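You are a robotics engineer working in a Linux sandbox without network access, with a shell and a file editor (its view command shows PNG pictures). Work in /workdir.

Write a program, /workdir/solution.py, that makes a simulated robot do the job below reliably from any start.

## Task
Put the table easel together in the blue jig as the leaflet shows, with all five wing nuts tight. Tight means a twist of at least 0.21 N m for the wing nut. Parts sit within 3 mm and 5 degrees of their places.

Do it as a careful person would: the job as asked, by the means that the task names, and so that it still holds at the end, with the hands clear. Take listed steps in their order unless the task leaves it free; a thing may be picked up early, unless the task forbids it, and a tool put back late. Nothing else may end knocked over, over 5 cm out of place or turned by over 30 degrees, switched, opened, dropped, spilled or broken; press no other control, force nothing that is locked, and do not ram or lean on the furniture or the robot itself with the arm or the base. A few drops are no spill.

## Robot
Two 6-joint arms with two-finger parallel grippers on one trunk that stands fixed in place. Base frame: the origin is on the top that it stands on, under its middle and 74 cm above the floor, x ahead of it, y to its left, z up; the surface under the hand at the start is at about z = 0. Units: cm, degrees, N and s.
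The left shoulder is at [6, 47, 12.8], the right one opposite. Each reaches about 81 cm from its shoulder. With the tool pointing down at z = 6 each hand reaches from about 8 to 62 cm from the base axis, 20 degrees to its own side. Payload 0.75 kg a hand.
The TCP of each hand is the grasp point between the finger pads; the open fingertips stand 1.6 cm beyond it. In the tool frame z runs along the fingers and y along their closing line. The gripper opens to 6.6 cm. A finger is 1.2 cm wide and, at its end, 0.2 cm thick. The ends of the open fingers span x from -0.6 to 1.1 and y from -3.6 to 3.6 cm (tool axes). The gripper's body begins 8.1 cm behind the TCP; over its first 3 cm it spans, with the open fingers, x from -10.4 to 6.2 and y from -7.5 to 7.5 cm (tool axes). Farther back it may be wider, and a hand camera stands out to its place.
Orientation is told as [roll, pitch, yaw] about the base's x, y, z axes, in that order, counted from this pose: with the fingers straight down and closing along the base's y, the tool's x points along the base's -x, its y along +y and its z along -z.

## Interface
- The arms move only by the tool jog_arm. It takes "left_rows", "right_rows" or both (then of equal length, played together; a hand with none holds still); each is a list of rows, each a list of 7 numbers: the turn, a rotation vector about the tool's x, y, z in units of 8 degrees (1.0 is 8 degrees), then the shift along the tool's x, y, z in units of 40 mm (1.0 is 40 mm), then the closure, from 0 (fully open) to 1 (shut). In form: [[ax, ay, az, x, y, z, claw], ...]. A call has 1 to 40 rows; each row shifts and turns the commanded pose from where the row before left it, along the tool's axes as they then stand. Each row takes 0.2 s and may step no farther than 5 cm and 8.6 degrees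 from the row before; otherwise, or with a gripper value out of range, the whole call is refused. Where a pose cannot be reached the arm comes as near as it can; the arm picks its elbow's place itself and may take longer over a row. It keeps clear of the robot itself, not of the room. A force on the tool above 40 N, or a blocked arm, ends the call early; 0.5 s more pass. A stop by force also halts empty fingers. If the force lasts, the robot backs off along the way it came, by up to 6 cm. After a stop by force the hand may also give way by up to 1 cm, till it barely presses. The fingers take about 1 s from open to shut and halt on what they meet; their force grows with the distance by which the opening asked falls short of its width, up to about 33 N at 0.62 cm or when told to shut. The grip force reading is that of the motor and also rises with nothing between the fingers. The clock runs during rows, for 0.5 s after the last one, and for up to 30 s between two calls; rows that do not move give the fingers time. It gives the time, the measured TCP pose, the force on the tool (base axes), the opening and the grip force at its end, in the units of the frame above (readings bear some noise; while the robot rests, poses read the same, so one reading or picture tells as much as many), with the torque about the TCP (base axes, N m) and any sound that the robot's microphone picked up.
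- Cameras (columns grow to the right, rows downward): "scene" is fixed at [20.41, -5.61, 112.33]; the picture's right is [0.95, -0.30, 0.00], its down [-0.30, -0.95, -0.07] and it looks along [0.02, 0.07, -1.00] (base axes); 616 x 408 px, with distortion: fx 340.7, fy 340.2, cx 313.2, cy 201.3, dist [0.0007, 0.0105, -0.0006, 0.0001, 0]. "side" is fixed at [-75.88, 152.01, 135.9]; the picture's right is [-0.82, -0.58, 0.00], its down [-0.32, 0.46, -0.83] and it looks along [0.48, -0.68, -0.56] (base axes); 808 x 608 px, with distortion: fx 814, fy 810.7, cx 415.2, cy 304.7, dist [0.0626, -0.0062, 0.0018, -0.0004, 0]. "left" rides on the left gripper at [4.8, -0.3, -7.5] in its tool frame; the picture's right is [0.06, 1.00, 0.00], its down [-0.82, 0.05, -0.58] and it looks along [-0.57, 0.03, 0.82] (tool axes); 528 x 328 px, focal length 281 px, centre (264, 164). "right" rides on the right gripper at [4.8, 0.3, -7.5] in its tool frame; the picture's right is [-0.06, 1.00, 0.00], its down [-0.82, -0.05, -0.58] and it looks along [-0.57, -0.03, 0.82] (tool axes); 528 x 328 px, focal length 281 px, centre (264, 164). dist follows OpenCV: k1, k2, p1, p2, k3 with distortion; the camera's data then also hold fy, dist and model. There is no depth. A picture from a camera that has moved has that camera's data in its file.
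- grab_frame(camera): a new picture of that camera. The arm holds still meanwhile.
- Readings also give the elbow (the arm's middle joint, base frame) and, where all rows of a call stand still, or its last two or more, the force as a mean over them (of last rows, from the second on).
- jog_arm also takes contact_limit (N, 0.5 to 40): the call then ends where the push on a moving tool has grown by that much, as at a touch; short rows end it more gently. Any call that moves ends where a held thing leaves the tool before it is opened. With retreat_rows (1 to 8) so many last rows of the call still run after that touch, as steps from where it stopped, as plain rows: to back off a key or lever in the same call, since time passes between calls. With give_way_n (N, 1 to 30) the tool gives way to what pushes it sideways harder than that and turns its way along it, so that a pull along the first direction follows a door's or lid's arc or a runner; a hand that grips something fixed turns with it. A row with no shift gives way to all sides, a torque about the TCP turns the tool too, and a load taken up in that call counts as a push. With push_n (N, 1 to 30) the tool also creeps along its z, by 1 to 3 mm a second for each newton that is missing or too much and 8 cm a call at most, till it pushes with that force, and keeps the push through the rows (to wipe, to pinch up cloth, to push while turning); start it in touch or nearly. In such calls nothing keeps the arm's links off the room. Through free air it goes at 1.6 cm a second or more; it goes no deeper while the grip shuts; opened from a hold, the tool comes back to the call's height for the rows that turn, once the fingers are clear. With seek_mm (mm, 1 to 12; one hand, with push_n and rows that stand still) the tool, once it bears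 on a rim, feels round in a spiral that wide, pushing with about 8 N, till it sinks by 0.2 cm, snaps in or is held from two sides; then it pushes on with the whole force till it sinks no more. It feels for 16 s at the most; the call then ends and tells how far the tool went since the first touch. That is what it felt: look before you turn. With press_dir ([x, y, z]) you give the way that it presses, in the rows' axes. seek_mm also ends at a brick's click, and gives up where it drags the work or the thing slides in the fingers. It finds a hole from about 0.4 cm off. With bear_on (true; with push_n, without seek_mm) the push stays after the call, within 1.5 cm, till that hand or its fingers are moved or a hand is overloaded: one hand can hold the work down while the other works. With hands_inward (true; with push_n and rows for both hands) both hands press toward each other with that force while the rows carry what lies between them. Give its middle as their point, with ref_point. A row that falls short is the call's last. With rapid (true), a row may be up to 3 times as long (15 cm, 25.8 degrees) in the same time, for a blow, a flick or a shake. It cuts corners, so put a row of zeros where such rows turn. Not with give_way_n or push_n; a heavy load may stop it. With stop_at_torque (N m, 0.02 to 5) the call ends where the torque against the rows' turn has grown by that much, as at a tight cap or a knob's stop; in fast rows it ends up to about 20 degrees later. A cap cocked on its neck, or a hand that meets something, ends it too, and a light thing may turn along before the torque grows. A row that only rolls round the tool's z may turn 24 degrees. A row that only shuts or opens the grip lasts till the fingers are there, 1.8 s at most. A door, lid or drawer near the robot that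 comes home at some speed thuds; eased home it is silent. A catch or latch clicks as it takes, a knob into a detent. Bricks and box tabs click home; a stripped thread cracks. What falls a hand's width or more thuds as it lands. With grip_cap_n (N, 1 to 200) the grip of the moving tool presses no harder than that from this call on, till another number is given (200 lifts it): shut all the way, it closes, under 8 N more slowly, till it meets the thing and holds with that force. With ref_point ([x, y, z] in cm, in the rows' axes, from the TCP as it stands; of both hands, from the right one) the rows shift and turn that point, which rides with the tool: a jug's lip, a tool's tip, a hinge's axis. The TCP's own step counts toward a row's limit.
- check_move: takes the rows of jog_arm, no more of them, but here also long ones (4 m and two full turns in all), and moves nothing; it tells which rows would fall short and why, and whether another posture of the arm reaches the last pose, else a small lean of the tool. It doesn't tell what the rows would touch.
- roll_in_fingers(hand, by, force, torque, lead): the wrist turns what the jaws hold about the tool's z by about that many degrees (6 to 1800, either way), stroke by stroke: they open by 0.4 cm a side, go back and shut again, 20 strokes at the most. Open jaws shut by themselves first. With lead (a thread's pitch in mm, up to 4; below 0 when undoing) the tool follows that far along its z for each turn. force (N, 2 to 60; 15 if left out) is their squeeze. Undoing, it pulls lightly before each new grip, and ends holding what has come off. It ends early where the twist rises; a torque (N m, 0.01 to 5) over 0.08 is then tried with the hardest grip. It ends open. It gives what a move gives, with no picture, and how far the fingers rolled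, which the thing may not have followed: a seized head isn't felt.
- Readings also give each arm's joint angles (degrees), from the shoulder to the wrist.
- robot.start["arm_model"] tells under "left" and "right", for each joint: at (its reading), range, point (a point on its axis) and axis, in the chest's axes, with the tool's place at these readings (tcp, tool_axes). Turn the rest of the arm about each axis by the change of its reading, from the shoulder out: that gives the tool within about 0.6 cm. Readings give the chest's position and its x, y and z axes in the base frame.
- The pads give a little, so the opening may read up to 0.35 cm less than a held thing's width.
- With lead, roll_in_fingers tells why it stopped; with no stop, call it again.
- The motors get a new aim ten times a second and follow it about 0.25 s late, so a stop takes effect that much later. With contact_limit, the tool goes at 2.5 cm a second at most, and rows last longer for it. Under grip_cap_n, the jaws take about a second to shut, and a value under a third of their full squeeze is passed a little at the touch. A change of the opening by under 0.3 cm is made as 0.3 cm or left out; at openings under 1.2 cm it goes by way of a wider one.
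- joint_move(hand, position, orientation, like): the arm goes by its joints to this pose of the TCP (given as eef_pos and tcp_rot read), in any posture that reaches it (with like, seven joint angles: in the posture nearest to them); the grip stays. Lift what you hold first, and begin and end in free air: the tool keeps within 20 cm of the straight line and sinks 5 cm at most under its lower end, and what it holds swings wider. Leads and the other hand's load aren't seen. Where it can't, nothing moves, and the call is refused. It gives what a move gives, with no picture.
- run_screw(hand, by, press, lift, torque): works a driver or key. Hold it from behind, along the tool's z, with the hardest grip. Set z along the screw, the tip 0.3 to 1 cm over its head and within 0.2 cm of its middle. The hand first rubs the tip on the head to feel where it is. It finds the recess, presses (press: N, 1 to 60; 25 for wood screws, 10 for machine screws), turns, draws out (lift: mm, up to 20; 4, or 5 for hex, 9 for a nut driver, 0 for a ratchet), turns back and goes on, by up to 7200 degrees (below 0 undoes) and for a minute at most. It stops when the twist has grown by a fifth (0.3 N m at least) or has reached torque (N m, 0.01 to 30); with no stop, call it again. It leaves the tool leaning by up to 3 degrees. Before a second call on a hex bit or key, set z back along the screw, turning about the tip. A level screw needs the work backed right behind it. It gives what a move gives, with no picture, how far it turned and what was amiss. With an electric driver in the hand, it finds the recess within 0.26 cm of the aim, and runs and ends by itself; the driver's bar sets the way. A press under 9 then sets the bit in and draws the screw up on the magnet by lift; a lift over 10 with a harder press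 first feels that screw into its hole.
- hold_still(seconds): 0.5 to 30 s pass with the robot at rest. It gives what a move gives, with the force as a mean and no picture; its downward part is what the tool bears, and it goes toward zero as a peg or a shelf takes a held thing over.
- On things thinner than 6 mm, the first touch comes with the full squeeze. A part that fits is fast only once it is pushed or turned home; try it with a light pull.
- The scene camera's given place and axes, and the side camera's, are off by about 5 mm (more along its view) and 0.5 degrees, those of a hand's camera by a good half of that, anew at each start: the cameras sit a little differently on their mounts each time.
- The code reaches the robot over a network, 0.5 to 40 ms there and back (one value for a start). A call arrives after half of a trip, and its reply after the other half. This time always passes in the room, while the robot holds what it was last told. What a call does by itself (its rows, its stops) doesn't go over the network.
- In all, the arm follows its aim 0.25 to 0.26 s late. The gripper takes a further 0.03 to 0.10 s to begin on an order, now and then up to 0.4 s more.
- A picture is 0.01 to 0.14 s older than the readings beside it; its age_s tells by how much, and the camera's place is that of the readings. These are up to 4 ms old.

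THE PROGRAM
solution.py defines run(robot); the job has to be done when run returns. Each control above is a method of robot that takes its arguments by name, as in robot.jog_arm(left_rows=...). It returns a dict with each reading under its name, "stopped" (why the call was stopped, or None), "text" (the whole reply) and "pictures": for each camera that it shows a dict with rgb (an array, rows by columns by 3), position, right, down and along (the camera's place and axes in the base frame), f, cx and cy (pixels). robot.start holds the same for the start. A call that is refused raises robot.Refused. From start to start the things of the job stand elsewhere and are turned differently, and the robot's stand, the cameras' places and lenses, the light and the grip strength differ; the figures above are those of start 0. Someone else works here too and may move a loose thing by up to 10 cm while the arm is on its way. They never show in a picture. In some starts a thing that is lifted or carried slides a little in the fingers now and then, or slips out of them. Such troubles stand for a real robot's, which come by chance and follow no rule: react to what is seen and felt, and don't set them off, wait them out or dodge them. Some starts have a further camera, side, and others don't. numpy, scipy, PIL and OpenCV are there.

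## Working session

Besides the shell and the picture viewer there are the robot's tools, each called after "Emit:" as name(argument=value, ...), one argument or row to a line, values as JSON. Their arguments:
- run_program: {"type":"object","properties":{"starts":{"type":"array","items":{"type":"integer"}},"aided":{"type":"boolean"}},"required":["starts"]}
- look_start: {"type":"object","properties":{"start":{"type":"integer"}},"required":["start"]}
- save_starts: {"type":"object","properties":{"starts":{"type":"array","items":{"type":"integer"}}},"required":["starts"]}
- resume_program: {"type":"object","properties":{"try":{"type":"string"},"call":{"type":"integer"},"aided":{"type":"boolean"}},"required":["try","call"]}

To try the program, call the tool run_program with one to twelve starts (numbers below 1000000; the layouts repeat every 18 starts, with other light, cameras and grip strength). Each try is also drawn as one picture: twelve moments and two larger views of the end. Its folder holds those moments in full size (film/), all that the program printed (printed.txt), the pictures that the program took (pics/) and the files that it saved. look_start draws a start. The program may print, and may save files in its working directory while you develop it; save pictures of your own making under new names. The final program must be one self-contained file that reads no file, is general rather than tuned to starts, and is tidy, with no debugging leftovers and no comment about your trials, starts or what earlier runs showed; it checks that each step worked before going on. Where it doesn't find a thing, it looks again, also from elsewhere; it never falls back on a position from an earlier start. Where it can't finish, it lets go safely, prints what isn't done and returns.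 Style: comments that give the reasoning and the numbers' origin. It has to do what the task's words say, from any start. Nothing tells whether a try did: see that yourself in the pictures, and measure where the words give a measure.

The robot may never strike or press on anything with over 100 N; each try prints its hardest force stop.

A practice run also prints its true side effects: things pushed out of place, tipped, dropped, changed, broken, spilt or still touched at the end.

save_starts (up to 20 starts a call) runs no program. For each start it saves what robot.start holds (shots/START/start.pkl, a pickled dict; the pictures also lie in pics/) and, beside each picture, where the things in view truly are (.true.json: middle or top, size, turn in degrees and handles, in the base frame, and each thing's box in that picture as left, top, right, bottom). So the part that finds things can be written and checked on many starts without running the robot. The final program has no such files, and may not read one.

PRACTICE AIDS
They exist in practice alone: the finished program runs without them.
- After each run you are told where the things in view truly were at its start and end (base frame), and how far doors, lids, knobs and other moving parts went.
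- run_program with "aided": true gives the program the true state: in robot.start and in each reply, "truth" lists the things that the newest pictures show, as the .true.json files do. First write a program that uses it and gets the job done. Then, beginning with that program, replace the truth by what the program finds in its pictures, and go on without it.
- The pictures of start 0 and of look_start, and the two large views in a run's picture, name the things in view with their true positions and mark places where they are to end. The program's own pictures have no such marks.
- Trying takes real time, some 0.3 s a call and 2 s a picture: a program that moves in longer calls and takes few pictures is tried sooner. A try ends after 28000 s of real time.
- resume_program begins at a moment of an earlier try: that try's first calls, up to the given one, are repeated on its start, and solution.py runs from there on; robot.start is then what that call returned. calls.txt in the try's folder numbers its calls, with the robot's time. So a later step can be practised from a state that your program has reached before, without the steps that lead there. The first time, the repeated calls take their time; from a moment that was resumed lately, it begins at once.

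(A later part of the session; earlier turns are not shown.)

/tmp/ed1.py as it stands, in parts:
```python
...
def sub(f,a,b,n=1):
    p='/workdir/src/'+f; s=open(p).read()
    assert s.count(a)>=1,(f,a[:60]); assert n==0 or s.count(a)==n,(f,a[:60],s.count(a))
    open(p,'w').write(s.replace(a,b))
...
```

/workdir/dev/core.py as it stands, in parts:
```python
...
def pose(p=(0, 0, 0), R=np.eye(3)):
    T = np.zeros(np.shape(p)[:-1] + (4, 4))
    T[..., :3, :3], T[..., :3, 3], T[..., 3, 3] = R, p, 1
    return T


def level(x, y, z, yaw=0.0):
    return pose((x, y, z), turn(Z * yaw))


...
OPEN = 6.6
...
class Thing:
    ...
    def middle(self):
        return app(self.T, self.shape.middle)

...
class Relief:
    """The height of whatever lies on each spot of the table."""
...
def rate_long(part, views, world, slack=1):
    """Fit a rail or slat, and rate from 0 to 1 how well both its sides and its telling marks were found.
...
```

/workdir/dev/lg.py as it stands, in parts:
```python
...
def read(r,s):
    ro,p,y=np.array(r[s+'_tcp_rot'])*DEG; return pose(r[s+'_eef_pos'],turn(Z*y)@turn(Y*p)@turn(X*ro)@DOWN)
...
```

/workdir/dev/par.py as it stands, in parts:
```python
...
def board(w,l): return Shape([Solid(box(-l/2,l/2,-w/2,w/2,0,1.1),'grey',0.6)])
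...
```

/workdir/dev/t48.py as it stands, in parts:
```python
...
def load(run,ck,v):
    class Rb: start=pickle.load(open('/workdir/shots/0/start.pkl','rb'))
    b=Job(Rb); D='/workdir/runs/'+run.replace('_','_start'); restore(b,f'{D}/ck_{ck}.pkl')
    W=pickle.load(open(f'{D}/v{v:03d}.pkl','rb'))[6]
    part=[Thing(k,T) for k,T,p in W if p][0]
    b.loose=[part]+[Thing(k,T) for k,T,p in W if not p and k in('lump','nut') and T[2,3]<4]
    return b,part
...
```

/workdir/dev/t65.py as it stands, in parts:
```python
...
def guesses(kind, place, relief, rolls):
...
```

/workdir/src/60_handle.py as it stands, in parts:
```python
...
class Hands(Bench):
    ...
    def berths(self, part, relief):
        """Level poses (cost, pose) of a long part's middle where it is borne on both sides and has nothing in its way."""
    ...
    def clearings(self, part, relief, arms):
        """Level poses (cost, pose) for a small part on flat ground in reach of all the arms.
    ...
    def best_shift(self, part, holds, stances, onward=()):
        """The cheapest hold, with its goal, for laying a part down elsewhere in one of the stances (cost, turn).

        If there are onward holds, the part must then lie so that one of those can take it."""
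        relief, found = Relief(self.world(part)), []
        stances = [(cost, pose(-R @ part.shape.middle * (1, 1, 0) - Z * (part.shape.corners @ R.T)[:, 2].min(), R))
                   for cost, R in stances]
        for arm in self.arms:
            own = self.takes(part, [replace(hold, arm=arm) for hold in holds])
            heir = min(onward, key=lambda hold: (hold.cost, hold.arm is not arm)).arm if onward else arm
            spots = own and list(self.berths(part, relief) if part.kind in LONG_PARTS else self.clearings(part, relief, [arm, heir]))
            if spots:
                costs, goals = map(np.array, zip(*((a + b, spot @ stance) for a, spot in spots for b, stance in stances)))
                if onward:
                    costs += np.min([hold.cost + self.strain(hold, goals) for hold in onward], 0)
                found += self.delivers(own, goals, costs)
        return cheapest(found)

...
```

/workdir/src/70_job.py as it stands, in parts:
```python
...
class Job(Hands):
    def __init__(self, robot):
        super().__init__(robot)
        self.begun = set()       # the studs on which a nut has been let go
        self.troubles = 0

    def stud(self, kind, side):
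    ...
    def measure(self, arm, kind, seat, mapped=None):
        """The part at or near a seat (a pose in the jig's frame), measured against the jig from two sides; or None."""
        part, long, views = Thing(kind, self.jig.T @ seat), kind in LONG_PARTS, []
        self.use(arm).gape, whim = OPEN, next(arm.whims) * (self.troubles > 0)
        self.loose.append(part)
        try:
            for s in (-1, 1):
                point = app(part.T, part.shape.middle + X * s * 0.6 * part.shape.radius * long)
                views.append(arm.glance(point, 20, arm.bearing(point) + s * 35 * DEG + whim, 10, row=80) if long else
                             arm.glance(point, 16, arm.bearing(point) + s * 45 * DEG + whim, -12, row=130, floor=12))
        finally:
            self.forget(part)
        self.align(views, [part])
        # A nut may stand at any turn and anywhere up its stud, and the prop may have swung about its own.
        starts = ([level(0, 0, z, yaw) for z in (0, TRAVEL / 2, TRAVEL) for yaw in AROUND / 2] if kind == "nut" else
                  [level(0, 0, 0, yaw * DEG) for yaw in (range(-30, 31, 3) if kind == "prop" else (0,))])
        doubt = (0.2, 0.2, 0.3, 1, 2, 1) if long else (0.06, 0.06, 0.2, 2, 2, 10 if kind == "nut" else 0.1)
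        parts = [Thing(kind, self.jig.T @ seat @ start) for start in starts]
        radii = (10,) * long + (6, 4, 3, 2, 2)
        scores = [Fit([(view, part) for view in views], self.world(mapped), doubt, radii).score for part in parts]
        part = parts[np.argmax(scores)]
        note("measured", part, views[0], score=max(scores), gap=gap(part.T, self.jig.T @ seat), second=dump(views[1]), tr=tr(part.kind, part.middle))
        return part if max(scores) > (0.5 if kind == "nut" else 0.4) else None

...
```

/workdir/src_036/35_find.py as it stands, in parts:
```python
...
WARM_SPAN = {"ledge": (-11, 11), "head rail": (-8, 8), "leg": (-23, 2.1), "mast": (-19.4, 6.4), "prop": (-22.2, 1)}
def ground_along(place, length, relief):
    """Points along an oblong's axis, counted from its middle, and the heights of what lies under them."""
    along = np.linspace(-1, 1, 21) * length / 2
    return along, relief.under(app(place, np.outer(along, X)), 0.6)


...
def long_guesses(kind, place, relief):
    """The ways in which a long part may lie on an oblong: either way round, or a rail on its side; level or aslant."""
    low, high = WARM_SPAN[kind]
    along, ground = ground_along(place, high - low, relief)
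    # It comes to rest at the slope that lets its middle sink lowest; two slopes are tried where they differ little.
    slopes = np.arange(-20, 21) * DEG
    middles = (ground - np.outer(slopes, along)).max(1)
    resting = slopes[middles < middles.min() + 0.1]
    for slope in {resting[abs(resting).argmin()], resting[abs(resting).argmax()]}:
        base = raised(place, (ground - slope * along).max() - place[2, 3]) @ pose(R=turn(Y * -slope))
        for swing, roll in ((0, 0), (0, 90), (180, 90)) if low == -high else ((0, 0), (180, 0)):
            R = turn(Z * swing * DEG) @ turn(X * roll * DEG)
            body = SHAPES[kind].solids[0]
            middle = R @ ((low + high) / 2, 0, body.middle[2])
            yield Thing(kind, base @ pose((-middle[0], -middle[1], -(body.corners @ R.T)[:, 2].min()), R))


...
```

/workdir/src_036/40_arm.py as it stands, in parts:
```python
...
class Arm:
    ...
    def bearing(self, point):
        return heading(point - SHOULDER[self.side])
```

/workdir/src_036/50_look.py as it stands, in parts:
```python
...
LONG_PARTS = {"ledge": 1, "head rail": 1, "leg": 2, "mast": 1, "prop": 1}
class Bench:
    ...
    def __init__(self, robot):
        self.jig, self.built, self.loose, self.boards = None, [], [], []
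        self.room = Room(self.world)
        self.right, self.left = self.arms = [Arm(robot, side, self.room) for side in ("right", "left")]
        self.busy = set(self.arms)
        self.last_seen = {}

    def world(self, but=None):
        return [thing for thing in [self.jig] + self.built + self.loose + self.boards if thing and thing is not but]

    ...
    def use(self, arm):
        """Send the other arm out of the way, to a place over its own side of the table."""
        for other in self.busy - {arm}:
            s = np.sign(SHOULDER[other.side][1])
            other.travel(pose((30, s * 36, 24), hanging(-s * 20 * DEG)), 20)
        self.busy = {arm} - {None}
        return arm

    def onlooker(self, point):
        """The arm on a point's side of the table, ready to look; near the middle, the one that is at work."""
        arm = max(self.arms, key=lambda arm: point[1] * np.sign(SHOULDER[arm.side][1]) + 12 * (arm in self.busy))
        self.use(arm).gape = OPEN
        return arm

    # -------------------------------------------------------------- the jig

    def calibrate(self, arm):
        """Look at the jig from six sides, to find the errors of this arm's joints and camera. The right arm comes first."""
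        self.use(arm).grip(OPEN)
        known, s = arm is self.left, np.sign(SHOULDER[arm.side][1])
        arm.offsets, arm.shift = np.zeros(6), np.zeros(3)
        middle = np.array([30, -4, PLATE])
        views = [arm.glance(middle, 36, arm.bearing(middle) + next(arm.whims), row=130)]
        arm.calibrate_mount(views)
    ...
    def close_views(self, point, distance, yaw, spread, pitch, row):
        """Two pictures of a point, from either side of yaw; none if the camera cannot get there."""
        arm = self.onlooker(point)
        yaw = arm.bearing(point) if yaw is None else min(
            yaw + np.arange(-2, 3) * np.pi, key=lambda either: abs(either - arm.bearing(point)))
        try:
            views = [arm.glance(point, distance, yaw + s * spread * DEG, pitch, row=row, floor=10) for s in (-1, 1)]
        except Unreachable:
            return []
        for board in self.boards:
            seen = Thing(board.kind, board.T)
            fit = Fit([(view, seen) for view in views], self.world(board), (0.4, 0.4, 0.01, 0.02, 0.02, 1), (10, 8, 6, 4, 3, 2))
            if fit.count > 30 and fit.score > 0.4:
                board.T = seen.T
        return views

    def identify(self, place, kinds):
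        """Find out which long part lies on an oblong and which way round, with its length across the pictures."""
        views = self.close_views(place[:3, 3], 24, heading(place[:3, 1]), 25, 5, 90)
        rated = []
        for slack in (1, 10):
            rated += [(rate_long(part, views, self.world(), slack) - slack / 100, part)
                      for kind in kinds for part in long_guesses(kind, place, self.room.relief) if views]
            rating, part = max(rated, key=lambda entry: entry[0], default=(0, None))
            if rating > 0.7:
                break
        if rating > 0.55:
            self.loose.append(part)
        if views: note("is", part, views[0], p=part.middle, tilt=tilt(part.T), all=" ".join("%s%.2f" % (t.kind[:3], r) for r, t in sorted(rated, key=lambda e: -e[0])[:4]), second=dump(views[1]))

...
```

View /workdir/v/a.png

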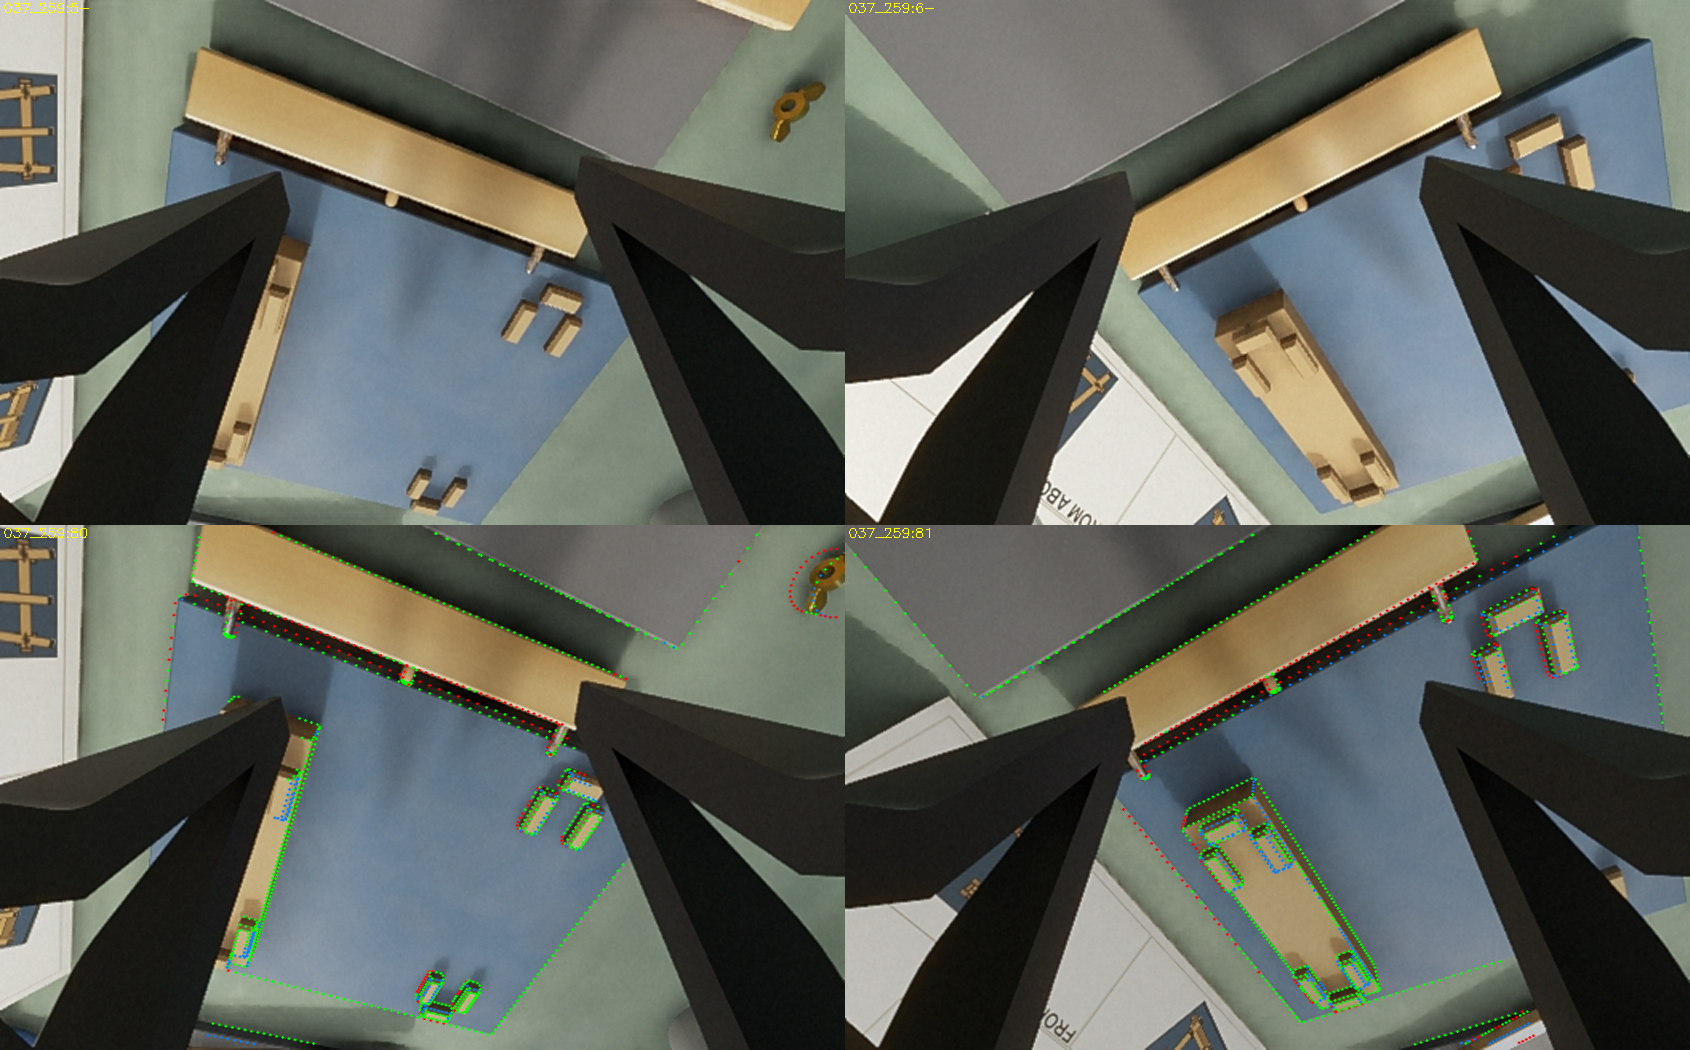

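```bash
cd /workdir/dev; cat > t66.py <<'E'
exec(open('t65.py').read().split('for run,a,b')[0])
for run,a,b in [('037_259',6,5),('037_259',9,8),('037_259',24,23),('037_259',27,26),('037_259',33,32),('037_259',48,47),('037_259',75,74),('035_205',6,5)]:
    va,W,part=load(run,a); vb,_,_=load(run,b)
    W=[t for t in W if t is not part]
    relief=Relief(W); out=[]
    t0=time.time()
    for y in np.arange(-24,-20,0.5):
      place=level(37.3,y,2,0)
      key,t=next(guesses('ledge',place,relief,[(180,80)]))
      r=rate_long(t,[va,vb],W,1)
      out.append('%.2f@%.1f'%(r,t.middle[1]))
    print(run,a,' '.join(out),'%.2fs'%((time.time()-t0)/8))
E
python t66.py; sed -n 1,180p ../src/30_sight.py
```

```text
037_259 6 0.60@-21.4 0.62@-21.4 0.61@-21.4 0.60@-21.4 0.62@-21.4 0.60@-21.4 0.61@-21.4 0.41@-20.9 0.02s
037_259 9 0.22@-22.3 0.63@-21.5 0.63@-21.5 0.63@-21.4 0.63@-21.5 0.33@-20.9 0.28@-20.4 0.28@-20.4 0.02s
037_259 24 0.60@-21.4 0.60@-21.4 0.61@-21.4 0.62@-21.4 0.62@-21.4 0.61@-21.4 0.60@-21.4 0.39@-20.9 0.02s
037_259 27 0.14@-22.6 0.66@-21.5 0.67@-21.5 0.63@-21.5 0.66@-21.5 0.33@-20.9 0.27@-20.4 0.26@-20.4 0.02s
037_259 33 0.20@-22.3 0.60@-21.4 0.59@-21.4 0.61@-21.4 0.59@-21.4 0.33@-20.4 0.32@-20.4 0.31@-20.4 0.02s
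037_259 48 0.17@-22.4 0.61@-21.5 0.61@-21.5 0.62@-21.5 0.61@-21.4 0.28@-20.4 0.28@-20.4 0.28@-20.4 0.02s
037_259 75 0.53@-21.5 0.55@-21.5 0.59@-21.5 0.58@-21.5 0.58@-21.5 0.32@-20.4 0.30@-20.4 0.32@-20.4 0.02s
035_205 6 0.14@-23.1 0.67@-21.4 0.67@-21.4 0.67@-21.4 0.68@-21.4 0.66@-21.4 0.34@-20.9 0.30@-20.9 0.02s

# ------------------------------------------------------------------ measuring in pictures

def tones(rgb):
    """Log brightness and two log colour ratios: their steps at an edge change little with light or colour cast."""
    r, g, b = np.moveaxis(np.log(np.asarray(rgb, np.float32) + 12), -1, 0)
    return np.stack([(r + g + b) * 0.117, (r - b) * 0.7, (g - (r + b) / 2) * 1.4], -1)


def ramp(value, low, high):
    return np.clip((value - low) / (high - low), 0, 1)


TONES = tones(COLOURS)


class View:
    """A hand-camera picture, with the camera's pose T and the mask of what the fingers leave open."""

    def __init__(self, picture, opening):
        self.rgb, self.opening = picture["rgb"], opening
        self.f, self.centre = picture["f"], np.array([picture["cx"], picture["cy"]]) - 0.5
        self.size = np.array(self.rgb.shape[1::-1])
        self.smooth = cv2.GaussianBlur(self.rgb.astype(np.float32), (0, 0), 0.7)
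        self.tones = tones(self.smooth)
        u, _, v = np.linalg.svd(np.stack([picture["right"], picture["down"], picture["along"]], 1))
        self.T = self.read = pose(picture["position"], u @ v)
        self.open = np.ones(self.rgb.shape[:2], bool)
        self.cast = 0.0

    def place(self, tool, mount, margin=4):
        self.tool, self.T = tool, tool @ mount
        fingers = self.cover(Thing("fingers", tool, finger_shape(self.opening)))
        self.open = cv2.dilate(fingers, np.ones((2 * margin + 1,) * 2)) == 0

    def warmth(self):
        """How surely each pixel shows wood or brass: redder than the camera's grey (cast), or a glint."""
        return np.maximum(ramp(self.tones[..., 1] - self.cast, 0.05, 0.11), ramp(self.tones[..., 0], 1.86, 1.92))

    def pixel(self, points):
        own = app(inv(self.T), points)
        return own[..., :2] / np.maximum(own[..., 2:], 0.1) * self.f + self.centre

    def point(self, pixel, z):
        """Where a pixel's ray meets height z."""
        ray = self.T[:3, :3] @ np.r_[(pixel - self.centre) / self.f, 1]
        return self.T[:3, 3] + ray * (z - self.T[2, 3]) / ray[2]

    def shows(self, pixels):
        u, v = np.moveaxis(np.clip(pixels, 0, self.size - 1).astype(int), -1, 0)
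        return ((pixels > 3) & (pixels < self.size - 4)).all(-1) & self.open[v, u]

    def cover(self, thing, materials=None):
        """The thing's silhouette as a mask."""
        mask = np.zeros(self.open.shape, np.uint8)
        for solid in thing.shape.solids:
            if materials is None or solid.material in materials:
                outline = np.clip(self.pixel(app(thing.T, solid.corners)), -3000, 3000) * 8
                cv2.fillConvexPoly(mask, cv2.convexHull(outline.astype(np.int32)), 1, shift=3)
        return mask

    def look_up(self, layer, pixels):
        pixels = pixels.astype(np.float32)
        return cv2.remap(layer, pixels[..., 0], pixels[..., 1], cv2.INTER_LINEAR, borderMode=cv2.BORDER_REPLICATE)


class Outline:
    """The edge points of a thing that a view should show, and the step of tone expected across each."""

    def __init__(self, view, thing, world, every=1):
        self.view, self.thing = view, thing
        shape, eye = thing.shape, view.T[:3, 3]
        edges = shape.edges
        toward = app(inv(thing.T), eye) - edges[:, :3]
        first, second = (toward * edges[:, 6:9]).sum(1) > 0, (toward * edges[:, 9:12]).sum(1) > 0
        rim = first != second
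        chosen = np.flatnonzero(np.where(edges[:, 12] > 0, rim, first | second))[::every]
        chosen = chosen[view.shows(view.pixel(app(thing.T, edges[chosen, :3])))]

        # Cast a ray through each point: it tells what hides the point, or else what lies behind it.
        points = app(thing.T, edges[chosen, :3])
        rays = unit(points - eye)
        nearest, behind = np.full(len(chosen), np.inf), np.full(len(chosen), TABLE)
        for other in [thing] + [t for t in world if t is not thing]:
            own_eye, own_rays = app(inv(other.T), eye), rays @ other.T[:3, :3]
            to = other.shape.middle - own_eye
            if not (to @ to - (own_rays @ to) ** 2 < other.shape.radius ** 2).any():
                continue
            for k, solid in enumerate(other.shape.solids):
                to = solid.middle - own_eye
                near = to @ to - (own_rays @ to) ** 2 < solid.radius ** 2
                near = np.flatnonzero(near & (shape.owner[chosen] != k) if other is thing else near)
                if len(near):
                    depth = solid.depth_along(own_eye, own_rays[near])
                    behind[near[depth < nearest[near]]] = solid.material
                    nearest[near] = np.minimum(depth, nearest[near])

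        edges, own, hole = edges[chosen], shape.material[chosen], shape.material[chosen] == HOLE
        outward = np.where(hole[:, None], np.cross(edges[:, 3:6], Z), edges[:, 6:9] + edges[:, 9:12])
        at = view.pixel(points)
        along = view.pixel(app(thing.T, edges[:, :3] + 0.01 * edges[:, 3:6])) - at
        across = unit(along[:, ::-1] * (1, -1))
        out = view.pixel(app(thing.T, edges[:, :3] + 0.01 * outward)) - at
        across *= np.where((out * across).sum(1) < 0, -1, 1)[:, None]
        keep = (nearest > norm(points - eye) - 0.12) & (norm(along) > 0.02)
        step = np.where((rim[chosen] | hole)[:, None], TONES[behind] - TONES[own], 0)
        self.points, self.across = edges[keep, :3], across[keep]
        self.step, self.plain = unit(step[keep]), norm(step[keep]) < 1e-3
        # Metal may glint or look dull, so it may be brighter or darker than its ground.
        self.mirror = ((own == STEEL) & (behind != WOOD))[keep]
        self.mark = abs(edges[keep, 3]) < 0.95      # ends, holes and studs tell long parts apart

    def measure(self, radius):
        """Search across each edge. Gives the misses in pixels, their weights, and their change per cm of shift."""
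        view, across = self.view, self.across
        points = app(self.thing.T, self.points)
        offsets = np.arange(-radius - 1.5, radius + 1.51, 0.5)
        line = view.pixel(points)[:, None] + across[:, None] * offsets[:, None]
        profile = sum(view.look_up(view.smooth, line + k * across[:, None, ::-1] * (1, -1)) for k in (-1, 0, 1)) / 3
        rise, slope = (values[:, 2:] - values[:, :-2] for values in (profile, tones(profile)))
        # Between two faces of one material either may be the brighter.
        strength = np.where(self.plain[:, None], abs(slope[..., 0]), (slope * self.step[:, None]).sum(2))
        strength[self.mirror] = norm(slope[self.mirror])
        before, middle, after, offsets = strength[:, :-2], strength[:, 1:-1], strength[:, 2:], offsets[2:-2]
        peaks = np.where((middle > before) & (middle >= after), middle * np.exp(-(offsets / radius) ** 2), 0)
        each, best = np.arange(len(points)), peaks.argmax(1)
        # Grain alone gives steps of about 0.008; clear edges give 0.04 and more.
        weight = ramp(middle[each, best], 0.008, 0.038) * (peaks[each, best] > 0) * np.where(self.plain, 0.5 * (radius <= 4), 1)
        # Logarithms draw a blurred edge toward its dark side, so its place is taken from the plain values.
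        steep = (rise * rise[each, best + 1][:, None]).sum(2)
        best = np.where(abs(offsets - offsets[best, None]) < 1.1, steep[:, 1:-1], -np.inf).argmax(1)
        a, b, c = (steep[each, best + k] for k in range(3))
        miss = offsets[best] + np.clip((c - a) / np.maximum(2 * b - a - c, 1e-9), -1, 1) / 4
        own = app(inv(view.T), points)
        gradient = np.c_[across, -(across * own[:, :2]).sum(1) / own[:, 2]] / own[:, 2:] * view.f
        return miss, weight, gradient @ view.T[:3, :3].T, points


class Fit:
    """Moves things as one rigid group until their edges lie on those in the pictures.

    pairs lists (view, thing); doubt gives the prior's deviations, three in cm
    and three in degrees, about the first thing's middle and along the given
    axes; radii are the search widths in pixels, round by round. Afterwards
    score is the share of the outline that was found in place, marks the same for
    its telling parts, count the number of its points, and information the
    inverse covariance of the group's pose."""

    def __init__(self, pairs, world, doubt, radii=(6, 4, 3, 2, 2), axes=np.eye(3), every=1):
        things = list({id(thing): thing for _, thing in pairs}.values())
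        frame = np.kron(np.eye(2), axes)
        prior = frame @ np.diag(1 / (np.array(doubt) * [1, 1, 1, DEG, DEG, DEG]) ** 2) @ frame.T
        gone, first = np.zeros(6), 0
        self.score, self.marks, self.count, self.information = 0.0, 0.0, 0, prior
        for k, radius in enumerate(radii):
            if k % 2 == 0:
                self.outlines = [Outline(view, thing, world, every) for view, thing in pairs]
                self.outlines = [outline for outline in self.outlines if len(outline.points)]
            if not self.outlines:
                return
            miss, weight, gradient, points = map(np.concatenate, zip(*(o.measure(radius) for o in self.outlines)))
            clear = ~np.concatenate([o.plain for o in self.outlines])
            first = first or clear.sum()
            pivot = things[0].middle
            J = np.hstack([gradient, np.cross(points - pivot, gradient)])
            step = np.zeros(6)
            for _ in range(5):
                # Neighbouring points share their errors, so each counts for a third.
                robust = weight / (1 + ((miss - J @ step) * 4 / radius) ** 2) / 3
                self.information = prior + (J.T * robust) @ J
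                step = np.linalg.solve(self.information, (J.T * robust) @ miss - prior @ gone)
            gone += step
            for thing in things:
                thing.T = moved(thing.T, step, pivot)
        marks = clear & np.concatenate([o.mark for o in self.outlines])
        found = (weight > 0.25) & (abs(miss - J @ step) < 1)
        # A thing must not gain by sinking into another and hiding what does not fit.
        self.count = max(1, clear.sum(), 0.75 * first)
        self.score, self.marks = found[clear].sum() / self.count, found[marks].sum() / max(1, marks.sum())
```

```bash
cd /workdir; cp -r src src_037b; cat > /tmp/e.py <<'E'
exec(open('/tmp/ed1.py').read())
sub('35_find.py','''        for swing, roll in ((0, 0), (0, 90), (180, 90)) if low == -high else ((0, 0), (180, 0)):
''','''        for swing, roll in ways:
''')
sub('35_find.py','''    low, high = WARM_SPAN[kind]
    along, ground = ground_along(place, high - low, relief)
''','''    low, high = WARM_SPAN[kind]
    # A rail on its side lies flat, or 10 degrees short of that where its studs rest on the jig or a board.
    ways = [(0, 0)] + (list(product((0, 180), (80, 90))) if low == -high else [(180, 0)])
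    along, ground = ground_along(place, high - low, relief)
''')
sub('50_look.py','''        for slack in (1, 10):
            rated += [(rate_long(part, views, self.world(), slack) - slack / 100, part)
                      for kind in kinds for part in long_guesses(kind, place, self.room.relief) if views]
''','''        # A shadow's edge may lead the fit astray, so it is also begun 1 cm to either side.
        for slack, aside in ((1, 0), (1, 1), (1, -1), (10, 0)):
            rated += [(rate_long(part, views, self.world(), slack) - slack / 100, part) for kind in kinds if views
                      for part in long_guesses(kind, place @ pose(Y * aside), self.room.relief)]
''')
sub('50_look.py','''            yaw + np.arange(-2, 3) * np.pi, key=lambda either: abs(either - arm.bearing(point)))
''','''            yaw + np.arange(-2, 3) * np.pi, key=lambda either: abs(either - arm.bearing(point)))
        yaw += self.whim(arm)
''')
sub('50_look.py','''        self.last_seen = {}
''','''        self.last_seen = {}
        self.troubles = 0
''')
sub('50_look.py','''    # -------------------------------------------------------------- the jig
''','''    def whim(self, arm):
        """An angle by which to vary a look, so that after a mishap things are seen from elsewhere."""
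        return next(arm.whims) * (self.troubles > 0)

    # -------------------------------------------------------------- the jig
''')
sub('70_job.py','''        self.troubles = 0
''','')
sub('70_job.py','''        self.use(arm).gape, whim = OPEN, next(arm.whims) * (self.troubles > 0)
''','''        self.use(arm).gape, whim = OPEN, self.whim(arm)
''')
sub('60_handle.py','''            spots = own and list(self.berths(part, relief) if part.kind in LONG_PARTS else self.clearings(part, relief, [arm, heir]))
            if spots:
''','''            spots = self.berths(part, relief) if part.kind in LONG_PARTS else own and self.clearings(part, relief, [arm, heir])
            spots = own and list(spots)
            if spots:
''')
E
python /tmp/e.py; cat src/40_arm.py
```

```text
# ------------------------------------------------------------------ arms

# What must stay clear, in the tool frame: the gripper's body as the task gives
# it, with 1 cm more for the camera block on its -x side, and the wrist behind it.
BODY = np.vstack([np.vstack([corners, Solid(corners, BLACK, 2.5).edges[:, :3]])
                  for corners in (box((-11.4, 6.2), (-3, 3), (-8.1, -13)), box((-4, 4), (-7.5, 7.5), (-8.1, -13)),
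                                  box((-4.5, 4.5), (-4.5, 4.5), (-13, -24)))])


def hand_points(opening):
    return np.vstack([BODY, both_fingers(BLADE + MID_BLADE, opening)])


class Trouble(Exception):
    """A step did not work; whoever catches this looks again or gives up."""


class Unreachable(Trouble):
    """The arm has no posture for what was asked."""


class Room:
    """The free space. The bench's corner and the leaflet lie at fixed distances from where the jig was set out."""

    def __init__(self, things):
        self.jig = np.array([25.0, 0])     # the tightest case, until the jig has been seen
        self.things, self.charted, self.chart = things, None, None

    @property
    def relief(self):
        state = [thing.T.tobytes() for thing in self.things()]
        if state != self.charted:
            self.charted, self.chart = state, Relief(self.things())
        return self.chart

    def open_at(self, points):
        """Which points are clear of the walls, the slanting leaflet, the arms' feet and the camera's pole."""
        x, y, z = np.moveaxis(points, -1, 0)
        jig_x, jig_y = self.jig
        behind = np.where(abs(y - jig_y) < 32, jig_x + 18.5 + 0.5 * z, jig_x + 39)
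        off_robot = (np.hypot(x, y) > 6.5 - 2.3 * ramp(z, 7, 10)) & (np.hypot(x - 6, abs(y) - 47) > 7.5)
        return (y > jig_y - 55.5) & (x < behind) & off_robot

    def on_table(self, points):
        """Which points lie over open table; the floor beyond its edges is as warm in colour as wood."""
        return self.open_at(points) & (points[..., 0] > 3) & (points[..., 1] < self.jig[1] + 60)

    def spares_arm(self, side, q, opening, margin=0.0):
        """Whether a posture keeps the elbow off the side wall, and the hand off the arm's own foot.

        Near its foot an arm leans back; its elbow is about 5 cm thick. The room
        that the robot keeps round the five-sided foot was measured with check_move."""
        points = app(tool_of(side, q), hand_points(opening))
        out, z = points[..., :2] - SHOULDER[side][:2], points[..., 2]
        foot = np.interp(z, (8, 11, 15.5, 18), (12, 8, 8, 0)) - 0.6 * np.cos(5 * heading(out)) * (z < 11)
        return (elbow_of(side, q)[..., 1] > self.jig[1] - 50.6 + margin) & (norm(out) > foot + margin).all(-1)


class Arm:
    """One arm. Poses given to it and by it are true poses, corrected by its calibration."""

    def __init__(self, robot, side, room):
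        self.robot, self.side, self.room = robot, side, room
        self.offsets, self.shift = np.zeros(6), np.zeros(3)   # of the joints' zeros, and of the arm's foot
        self.take(robot.start)
        self.aim = self.read
        self.given_mount = self.mount = inv(self.read) @ View(robot.start["pictures"][side], self.opening).read
        self.gape = min(self.opening, OPEN)       # the opening that is asked for
        self.cast = None                          # how red this arm's camera shows grey
        self.whims = cycle(np.array([0, 20, -20]) * DEG)     # so that a second look is taken from elsewhere
        self.pressed = 0.0                        # how far the last descent's aim went on after the touch

    def take(self, reply):
        roll, pitch, yaw = np.array(reply[self.side + "_tcp_rot"]) * DEG
        self.read = pose(reply[self.side + "_eef_pos"], turn(Z * yaw) @ turn(Y * pitch) @ turn(X * roll) @ DOWN)
        self.opening = reply[self.side + "_opening"]
        self.force, self.torque = np.array(reply[self.side + "_force"]), np.array(reply[self.side + "_ft_torque"])

    def as_true(self, T):
        return pose(self.shift) @ tool_of(self.side, joints_of(self.side, T) + self.offsets)

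    def as_read(self, T):
        return tool_of(self.side, self.joints(T))

    def joints(self, T):
        return joints_of(self.side, pose(-self.shift) @ T) - self.offsets

    @property
    def T(self):
        return self.as_true(self.read)

    @property
    def wrist(self):
        """The angle at which the last joint is aimed."""
        return joints_of(self.side, self.aim)[5]

    def strain(self, poses, opening, margin=5):
        """How awkward each of a stack of poses is: near the joints' ends, or with the gripper's body near the ground.

        It is infinite where the arm cannot go, keeping margin degrees from those ends."""
        q = self.joints(poses)
        play = np.minimum(q - LOWEST, HIGHEST - q) / DEG
        strain, k = np.full(len(poses), np.inf), np.flatnonzero((play > margin).all(1) & (poses[:, 2, 2] < -np.cos(57 * DEG)))
        k = k[self.room.open_at(app(poses[k], hand_points(opening))).all(1)]
        k = k[self.room.spares_arm(self.side, q[k], opening, 0.2)]
        headroom = self.room.relief.headroom(app(poses[k], BODY), 1)
        strain[k] = np.where(headroom > 0.7, 2 * (ramp(-play[k], -25, 0) ** 2).sum(1) + ramp(-headroom, -2.2, -0.7), np.inf)
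        return strain

    def reaches(self, T, opening, margin=5):
        return self.strain(T[None], opening, margin)[0] < np.inf

    # -------------------------------------------------------------- moving

    def rows(self, aims):
        """Rows that take the tool through these aims, which are poses as read. A row may be 5 cm and 8.6 degrees long."""
        rows = []
        for aim in aims:
            # An aim past a joint's range would stop the call, and might do so for every way out of an odd posture.
            aim = tool_of(self.side, np.clip(joints_of(self.side, aim), LOWEST + DEG, HIGHEST - DEG))
            start, whole = self.aim, gap(aim, self.aim)
            count = int(max(norm(whole[:3]) / 4.8, norm(whole[3:]) / DEG / 8.4)) + 1
            for k in range(count):
                reached = moved(start, whole * (k + 1) / count)
                step, self.aim = inv(self.aim) @ reached, reached
                rows.append([*map(float, np.r_[turn_of(step) / DEG / 8, step[:3, 3] / 4, 1 - self.gape / OPEN])])
        return rows

    def play(self, rows, **options):
        """Gives why the arm stopped early, or None."""
        for first in range(0, len(rows), 40):
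            try:
                reply = self.robot.jog_arm(**{self.side + "_rows": rows[first:first + 40]}, **options)
            except self.robot.Refused as refusal:
                raise Trouble(f"the {self.side} arm refused a move: {refusal}")
            self.take(reply)
            stopped = reply["stopped"] or ("out of reach" if "out of reach" in reply["text"] else None)
            if stopped:
                self.aim = self.read     # a stop drops the command
                return stopped
        return None

    def gripping(self, opening):
        """A row that only works the fingers."""
        self.gape = opening
        return [[0, 0, 0, 0, 0, 0, float(1 - opening / OPEN)]]

    def rolling(self, angle, per_row=23 * DEG):
        """Rows that only roll the wrist, to this angle of its joint."""
        by = angle - self.wrist
        count = int(abs(by) / per_row) + 1
        self.aim = self.aim @ pose(R=turn(Z * by))
        return [[0, 0, float(by / count / DEG / 8), 0, 0, 0, float(1 - self.gape / OPEN)]] * count

    def aiming(self, T):
        """Rows that aim straight at a pose near by, but leave the wrist's roll as it is."""
        aim = self.eased(tool_of(self.side, np.r_[self.joints(T)[:5], self.wrist]))
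        return [] if np.allclose(aim, self.aim, atol=1e-3) else self.rows([aim])

    def follow(self, aims):
        stopped = self.play(self.rows(aims) + self.gripping(self.gape))
        if stopped and stopped != "out of reach":
            raise Trouble(f"the {self.side} arm was {stopped}")
        # Falling a little short does no harm, since every next step starts from the readings.
        if stopped and norm(gap(aims[-1], self.read) * (1, 1, 1, 15, 15, 15)) > 3:
            raise Unreachable(f"the {self.side} arm does not get to {np.round(aims[-1][:3, 3])}")

    def way(self, start, end, step):
        """Aims from start to end: the place goes straight, the axes as the joints take them, so no joint wraps."""
        q0, q1 = joints_of(self.side, start), joints_of(self.side, end)
        fine = np.linspace(0, 1, 25)
        axes = [tool_of(self.side, q0 + s * (q1 - q0))[:3, :3] for s in fine]
        swing = max(norm(turn_of(a.T @ b)) for a, b in zip(axes, axes[1:])) * 24 / DEG
        n = int(np.ceil(max(norm(end[:3, 3] - start[:3, 3]) / step, swing / 7.5, 1)))
        # Half steps at both ends ease the start and the stop.
        shares = (np.arange(n) + 0.5) / n if n > 2 else np.arange(1, n) / n
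        return [pose(start[:3, 3] + s * (end[:3, 3] - start[:3, 3]), tool_of(self.side, q0 + s * (q1 - q0))[:3, :3])
                for s in shares] + [end]

    def overreach(self, T):
        """For a pose as read: the level direction along the arm, and how far along it the wrist lies beyond SPAN."""
        wrist = T[:3, 3] - T[:3, 2] * HAND - SHOULDER[self.side]
        return unit(wrist * (1, 1, 0)), norm(wrist[:2]) - np.sqrt(max(0, SPAN ** 2 - wrist[2] ** 2))

    def drawn_in(self, T):
        out, beyond = self.overreach(T)
        return moved(T, -out * max(0, beyond))

    def eased(self, T):
        """The pose as read, shifted level along the arm until the arm can take it."""
        T, out = self.drawn_in(T), self.overreach(T)[0]
        for _ in range(80):
            q = joints_of(self.side, T)
            if q[2] < HIGHEST[2] - DEG and self.room.spares_arm(self.side, q, max(self.gape, self.opening)):
                break
            T = moved(T, out * 0.2)
        return T

    def course(self, poses, step):
        """The aims that lead through these poses."""
        aims = [self.eased(self.as_read(poses[0]))]
        for before, T in zip(poses, poses[1:]):
            if not np.allclose(before, T):
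                aims += map(self.eased, self.way(aims[-1], self.eased(self.as_read(T)), step))
        return aims

    def faults(self, route, points):
        """At how many of a route's aims a joint would pass its range, or these points of the tool would touch."""
        aims = np.array(self.course(route, 3))
        q, swept = joints_of(self.side, aims), app(self.as_true(aims), points)
        return (3 * ((q < LOWEST) | (q > HIGHEST)).any(1).sum() + (~self.room.open_at(swept).all(1)).sum()
                + (self.room.relief.headroom(swept, 1) < 1.2).sum())

    def travel(self, T, height, load=np.zeros((0, 3)), step=3.5):
        """Up to at least this height, across, and down to T. load lists points of what the tool carries.

        Where the direct way would touch something, the tool goes higher, or does its turning over open ground."""
        here, points = self.as_true(self.aim), np.vstack([hand_points(self.gape), load])
        best = np.inf, None
        for yard, lift in ((0, 0), (0, 3), (18, 0), (33, 0), (18, 4), (33, 4), (0, 7)):
            start, end = (raised(P, max(0, height + lift - P[2, 3])) for P in (here, T))
            over = self.room.jig[0] - 3, np.sign(SHOULDER[self.side][1]) * yard, max(start[2, 3], end[2, 3])
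            route = [start, pose(over, start[:3, :3]), pose(over, end[:3, :3]), end] if yard else [start, end]
            best = min(best, (self.faults(route, points), route), key=lambda entry: entry[0])
            if best[0] == 0:
                break
        if best[0]: note("route", faults=int(best[0]), n=len(best[1]), why=why_route(self, best[1], points))
        self.follow(self.course([here, *best[1], T], step))

    def miss(self, T):
        """The step that the tool still has to make to T, by the readings."""
        return gap(self.as_read(T), self.read)

    def nudged(self, step):
        """The aim for a small step from where the tool is. It moves by the same joint angles, so it keeps its lead."""
        change = joints_of(self.side, self.drawn_in(moved(self.read, step))) - joints_of(self.side, self.read)
        return self.eased(tool_of(self.side, joints_of(self.side, self.aim) + change))

    def withdraw(self, distance):
        heights = np.linspace(0, distance, int(distance / 0.7) + 2)[1:]
        self.follow([self.nudged(Z * height) for height in heights])

    def correction(self, T):
        """The sideways and turning step toward T, less what is too small for the sticking joints to follow."""
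        miss = self.miss(T)
        out = unit((T[:3, 3] - SHOULDER[self.side]) * (1, 1, 0))
        along = out * (miss[:3] @ out)
        parts = (along, 0.02), (miss[:3] * (1, 1, 0) - along, 0.025), (miss[3:5], 0.5 * DEG), (miss[5:], 0.08 * DEG)
        along, across, tip, swing = (part * max(0, 1 - slack / (norm(part) + 1e-9)) for part, slack in parts)
        step = np.r_[along + across, tip, swing]
        return step / max(1, norm(step[:3]) / 1.5, norm(step[3:]) / DEG / 5)

    def sink(self, T, meet=0.0, within=0.1, press=4):
        """Come down onto T, steering until the height meet above it. Gives how far above T the tool ends.

        The soft joints rest millimetres off their aim, but keep that lead while
        they go on one way; so the steps shrink toward the meeting and never go
        back. A touch is told by the upward force passing that of friction by press."""
        # The arm gives 8 N a cm at 50 cm from its shoulder but 50 N at 20 cm, so there it feels in shorter steps.
        feel = np.clip(0.005 * norm(T[:2, 3] - SHOULDER[self.side][:2]), 0.09, 0.25)
        friction, waits, behind = 4.0, 0, 0.0
        for _ in range(70):
            miss = self.miss(T)
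            height = -miss[2]
            if height < 0.05 or behind > 7 * feel or self.force[2] > friction + press * (1 if behind > 0.8 * feel else 3):
                break
            step = self.correction(T) * (0.8 if height > meet + 1 else 0.55 if height > meet - 0.1 else 0)
            down = max(min(0.14, feel), 0.27 * (height - meet - 0.3)) if height > meet - 0.3 else min(feel, height + 0.05)
            if 0 < height - meet < 0.5 and norm(miss[:2]) > within and waits < 4:
                down, waits = 0.03, waits + 1
            self.follow([self.nudged(step - np.r_[0, 0, down, 0, 0, 0])])
            gone = height + self.miss(T)[2]
            behind = max(0, behind + 0.8 * down - gone)
            if gone > 0.6 * down and height > meet + 0.4:
                friction = max(friction, self.force[2])
        self.pressed = behind / 0.8
        return -self.miss(T)[2]

    def grip(self, opening, lift=0.0):
        """Work the fingers, after raising the aim by lift. A stop by force halts them, so they get a second order."""
        if self.play(self.rows([self.nudged(Z * lift)] if lift else []) + self.gripping(opening)):
            self.play(self.gripping(opening))

    # -------------------------------------------------------------- seeing

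    def see(self):
        view = View(self.robot.grab_frame(camera=self.side)["pictures"][self.side], self.opening)
        view.cast = self.cast
        self.settle_view(view)
        return view

    def settle_view(self, view):
        view.place(self.as_true(view.read @ inv(self.given_mount)), self.mount)

    def calibrate_mount(self, views):
        """Find the camera's true place on the hand from the fingers' outline, which all pictures share."""
        fingers = Thing("fingers", np.eye(4), blade_outline())
        for view in views:
            view.T, view.open = self.given_mount, np.ones_like(view.open)
        fit = Fit([(view, fingers) for view in views], [], (0.2, 0.2, 0.2, 0.1, 0.1, 0.1), (24, 20, 14, 10, 6, 4, 3, 2))
        self.mount = inv(fingers.T) @ self.given_mount
        for view in views:
            self.settle_view(view)
        return fit.score

    def sighting(self, view, jig, fit):
        """What a view with the jig fitted in it says: the joints' angles, the camera's pose in the jig's frame, its weight."""
        lever = np.eye(6)
        lever[:3, 3:] = np.cross(view.T[:3, 3] - jig.middle, np.eye(3))
        # Constant zero errors leave about 0.7 mm and 0.15 degrees of a camera's pose unexplained.
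        spread = lever @ np.linalg.inv(fit.information) @ lever.T + np.diag([0.07] * 3 + [0.15 * DEG] * 3) ** 2
        weight = np.linalg.cholesky(np.linalg.inv(spread)).T
        return joints_of(self.side, view.read @ inv(self.given_mount)), inv(jig.T) @ view.T, weight

    def calibrate_joints(self, sightings, jig, jig_is_known):
        """Find the joints' zero errors that make all sightings agree, and the jig's place if it is new. Gives their misfit."""
        # The first arm sets the frame; the second one's foot may stand a centimetre or two off in it.
        scale = np.r_[np.array([1, 1, 1, 2.5, 2.5, 2.5]) * DEG,
                      (1.5, 1.5, 0.3, 0, 0, 0) if jig_is_known else (0, 0, 0.3, 5, 5, 0.3)]
        flat = level(*jig.T[:2, 3], 0, heading(jig.T[:3, 0]))

        def unpack(x):
            offsets, shift, (dx, dy, yaw) = np.split(x * scale, (6, 9))
            return offsets, shift, moved(flat, np.array([dx, dy, 0, 0, 0, yaw]))

        def misfit(x):
            offsets, shift, T = unpack(x)
            return np.concatenate([x] + [weight @ gap(T @ camera, pose(shift) @ tool_of(self.side, q + offsets) @ self.mount)
                                         for q, camera, weight in sightings])

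        solution = least_squares(misfit, np.zeros(12), loss="soft_l1", f_scale=2)
        self.offsets, self.shift, jig.T = unpack(solution.x)
        return np.sqrt(np.mean(solution.fun[12:] ** 2))

    def viewpoint(self, point, R, distance, row=100):
        """The tool pose with axes R whose camera sees the point at this distance, mid-picture in this row."""
        sight = app(self.mount, unit(np.array([0, (row - 164) / 281, 1])) * distance)
        return pose(point - R @ sight, R)

    def glance(self, point, distance, yaw, pitch=0, roll=0, row=100, floor=14):
        """Picture a point from the reachable pose nearest to the one wished for (pitch and roll in degrees)."""
        point = np.asarray(point, float)
        sideways = np.cross(unit((point - SHOULDER[self.side]) * (1, 1, 0)), Z)
        changes = box((0, 1, -1, 2, -2, 3, -3), (0, 1, -1, 2, -2, 3, -3, 4, -4), (0, 1, 2, -1, -2))
        for swing, lean, nearer in sorted(changes, key=lambda change: np.dot(change, change)):
            R = hanging(yaw + swing * 20 * DEG, sideways * lean * 8 * DEG) @ turn(np.array([roll, pitch, 0]) * DEG)
            T = self.viewpoint(point, R, distance * (1 - 0.1 * nearer), row)
            tips = app(T, both_fingers(BLADE, self.gape))
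            if self.reaches(T, self.gape) and self.room.relief.headroom(tips, 2) > 1.5:
                self.travel(T, floor)
                return self.see()
        raise Unreachable(f"the {self.side} camera cannot look at {np.round(point)}")

    def bearing(self, point):
        return heading(point - SHOULDER[self.side])
```

```bash
cd /workdir; cat > /tmp/e.py <<'E'
exec(open('/tmp/ed1.py').read())
sub('50_look.py','''        yaw += self.whim(arm)
''','''        yaw += self.whim(arm) / 2
''')
sub('60_handle.py','''            heir = min(onward, key=lambda hold: (hold.cost, hold.arm is not arm)).arm if onward else arm
            spots = self.berths(part, relief) if part.kind in LONG_PARTS else own and self.clearings(part, relief, [arm, heir])
            spots = own and list(spots)
            if spots:
''','''            if not own:
                continue
            heir = min(onward, key=lambda hold: (hold.cost, hold.arm is not arm)).arm if onward else arm
            spots = list(self.berths(part, relief) if part.kind in LONG_PARTS else self.clearings(part, relief, [arm, heir]))
            if spots:
''')
E
python /tmp/e.py; python dev/build.py core; (timeout 500 python dev/dry.py 2 8 2>&1 | tail -12 | cut -c1-200) ; cat dev/fake.py | head -50; cat dev/lint.py
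```

```text
2 led:r0.0/0 hea:r0.0/0 (l1.1 w2.0 15>15 r0@36,-7) leg:r0.0/0 leg:l0.0/0 mas:l0.3/20 pro:l0.8/20 was:r0.3/0 (r0.3 w3.2 0>0 r115@40,-32) (r2.3 w3.2 30>53 r32@36,-32) nut:r0.0/0 (r3.7 w3.2 46>37 r32@30,
8 led:r0.0/0 hea:r0.0/0 (l0.9 w2.0 0>0 r0@30,-2) leg:r0.0/0 leg:l0.0/0 mas:l0.0/0 pro:l0.0/0 was:r0.1/0 (r0.2 w3.2 0>0 r115@32,-34) (r2.3 w3.2 30>53 r32@36,-34) nut:r0.0/0 (r2.8 w3.2 15>15 r75@26,-26)
"""smoke test of the motion code with an ideal robot"""
exec(open('/workdir/dev/dry.py').read().split("def one(n)")[0])
from scipy.spatial.transform import Rotation as Ro
def note(what,part=None,view=None,fit=None,**kw):
    if what in('TROUBLE','tight','route'): print('  ',what,kw)
def dump(*a): return ''
Logged.last={}
class Fake:
    class Refused(Exception): pass
    def __init__(s,b): s.b=b; s.T={a.side:a.read for a in b.arms}; s.op={a.side:6.6 for a in b.arms}; s.n=0; s.clock=0; s.calls=0
    def jog_arm(s,**kw):
        r=dict(stopped=None,text=''); M=0; s.calls+=1
        for side in s.T:
            for row in kw.get(side+'_rows',[]):
                v=np.array(row); assert norm(v[3:6])*4<=5 and (norm(v[:3])*8<=8.6 or (not v[[0,1,3,4,5]].any() and abs(v[2])*8<=24)) and 0<=v[6]<=1,row
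                s.T[side]=s.T[side]@pose(v[3:6]*4,turn(v[:3]*8*DEG)); s.op[side]=OPEN*(1-v[6]); s.clock+=.2
                q=joints_of(side,s.T[side])
                if ((q<LOWEST)|(q>HIGHEST)).any(): print('range',q/DEG)
            if 'stop_at_torque' in kw: s.n+=.5
            y,p,ro=Ro.from_matrix(s.T[side][:3,:3]@DOWN.T).as_euler('ZYX',degrees=True)
            r.update({side+'_tcp_rot':[ro,p,y],side+'_eef_pos':s.T[side][:3,3],side+'_opening':max(s.op[side],s.w),side+'_force':[0,0,0],side+'_ft_torque':[0,0,.5*(s.n>12)]})
        s.clock+=.5; return r
for n in map(int,sys.argv[1:]):
    b=make(n); F=Fake(b); F.w=0
    for a in b.arms: a.robot=F; a.see=lambda:None
    b.locate=lambda kind,avoid:min([t for t in b.loose if t.kind==kind],key=lambda t:norm(t.middle-b.jig.middle))
    b.refit=lambda v,p:True; b.feel_hold=lambda v:setattr(b.part,'T',b.hold.arm.T@inv(b.hold.G)); b.sight_jig=lambda *a,**k:np.eye(4); b.review=lambda *a:None; b.round_view=lambda p:()
    def examine(p):
        if tilt(p.T)>45: z=p.corners[:,2].min(); p.T=level(*p.T[:3,3],heading(p.T[:3,0]))@pose(R=turn(X*115*DEG*np.sign(p.T[2,1]))); p.T=raised(p.T,z-p.corners[:,2].min())
        return p
    b.examine=examine; b.measure=lambda arm,kind,seat,m=None:Thing(kind,b.jig.T@seat)
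    pick=b.pick
    def pk(part,hold): F.w=hold.width-.1; F.n=0; pick(part,hold)
    b.pick=pk; old=b.stroke; c=[0]
    def stroke(*a,**k):
        c[0]+=1
        if c[0] in(4,64): raise Trouble('practice')
        return old(*a,**k)
    b.stroke=stroke; sd=b.set_down; d=[0]
    def set_down(*a):
        d[0]+=1; sd(*a)
        if d[0]==3: raise Trouble('practice 2')
    b.set_down=set_down
    for st in b.steps()[4:]: print(n,st[0],b.attempt(*st),round(F.clock),F.calls)
    b.stand_clear()
import ast,re,collections
src=open('/workdir/solution.py').read(); t=ast.parse(src)
words=collections.Counter(re.findall(r'\w+',re.sub(r'""".*?"""|#.*?\n','\n',src,flags=re.S)))
for n in ast.walk(t):
    if isinstance(n,(ast.FunctionDef,ast.ClassDef)) and words[n.name]<2 and n.name!='run': print('unused def',n.name)
    if isinstance(n,ast.FunctionDef):
        st={x.id for x in ast.walk(n) if isinstance(x,ast.Name) and isinstance(x.ctx,ast.Store)}|{a.arg for a in n.args.args}
        ld={x.id for x in ast.walk(n) if isinstance(x,ast.Name) and isinstance(x.ctx,ast.Load)}
        for v in st-ld-{'_','self'}: print('unused local',n.name,v)
    if isinstance(n,ast.Attribute) and isinstance(n.ctx,ast.Store) and words[n.attr]<2: print('unused attr',n.attr)
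for n in t.body:
    if isinstance(n,ast.Assign):
        for x in ast.walk(n.targets[0]):
            if isinstance(x,ast.Name) and words[x.id]<2: print('unused const',x.id)
for k,l in enumerate(src.splitlines(),1):
    if len(l)>132: print('long',k,len(l),l.strip()[:50])
```

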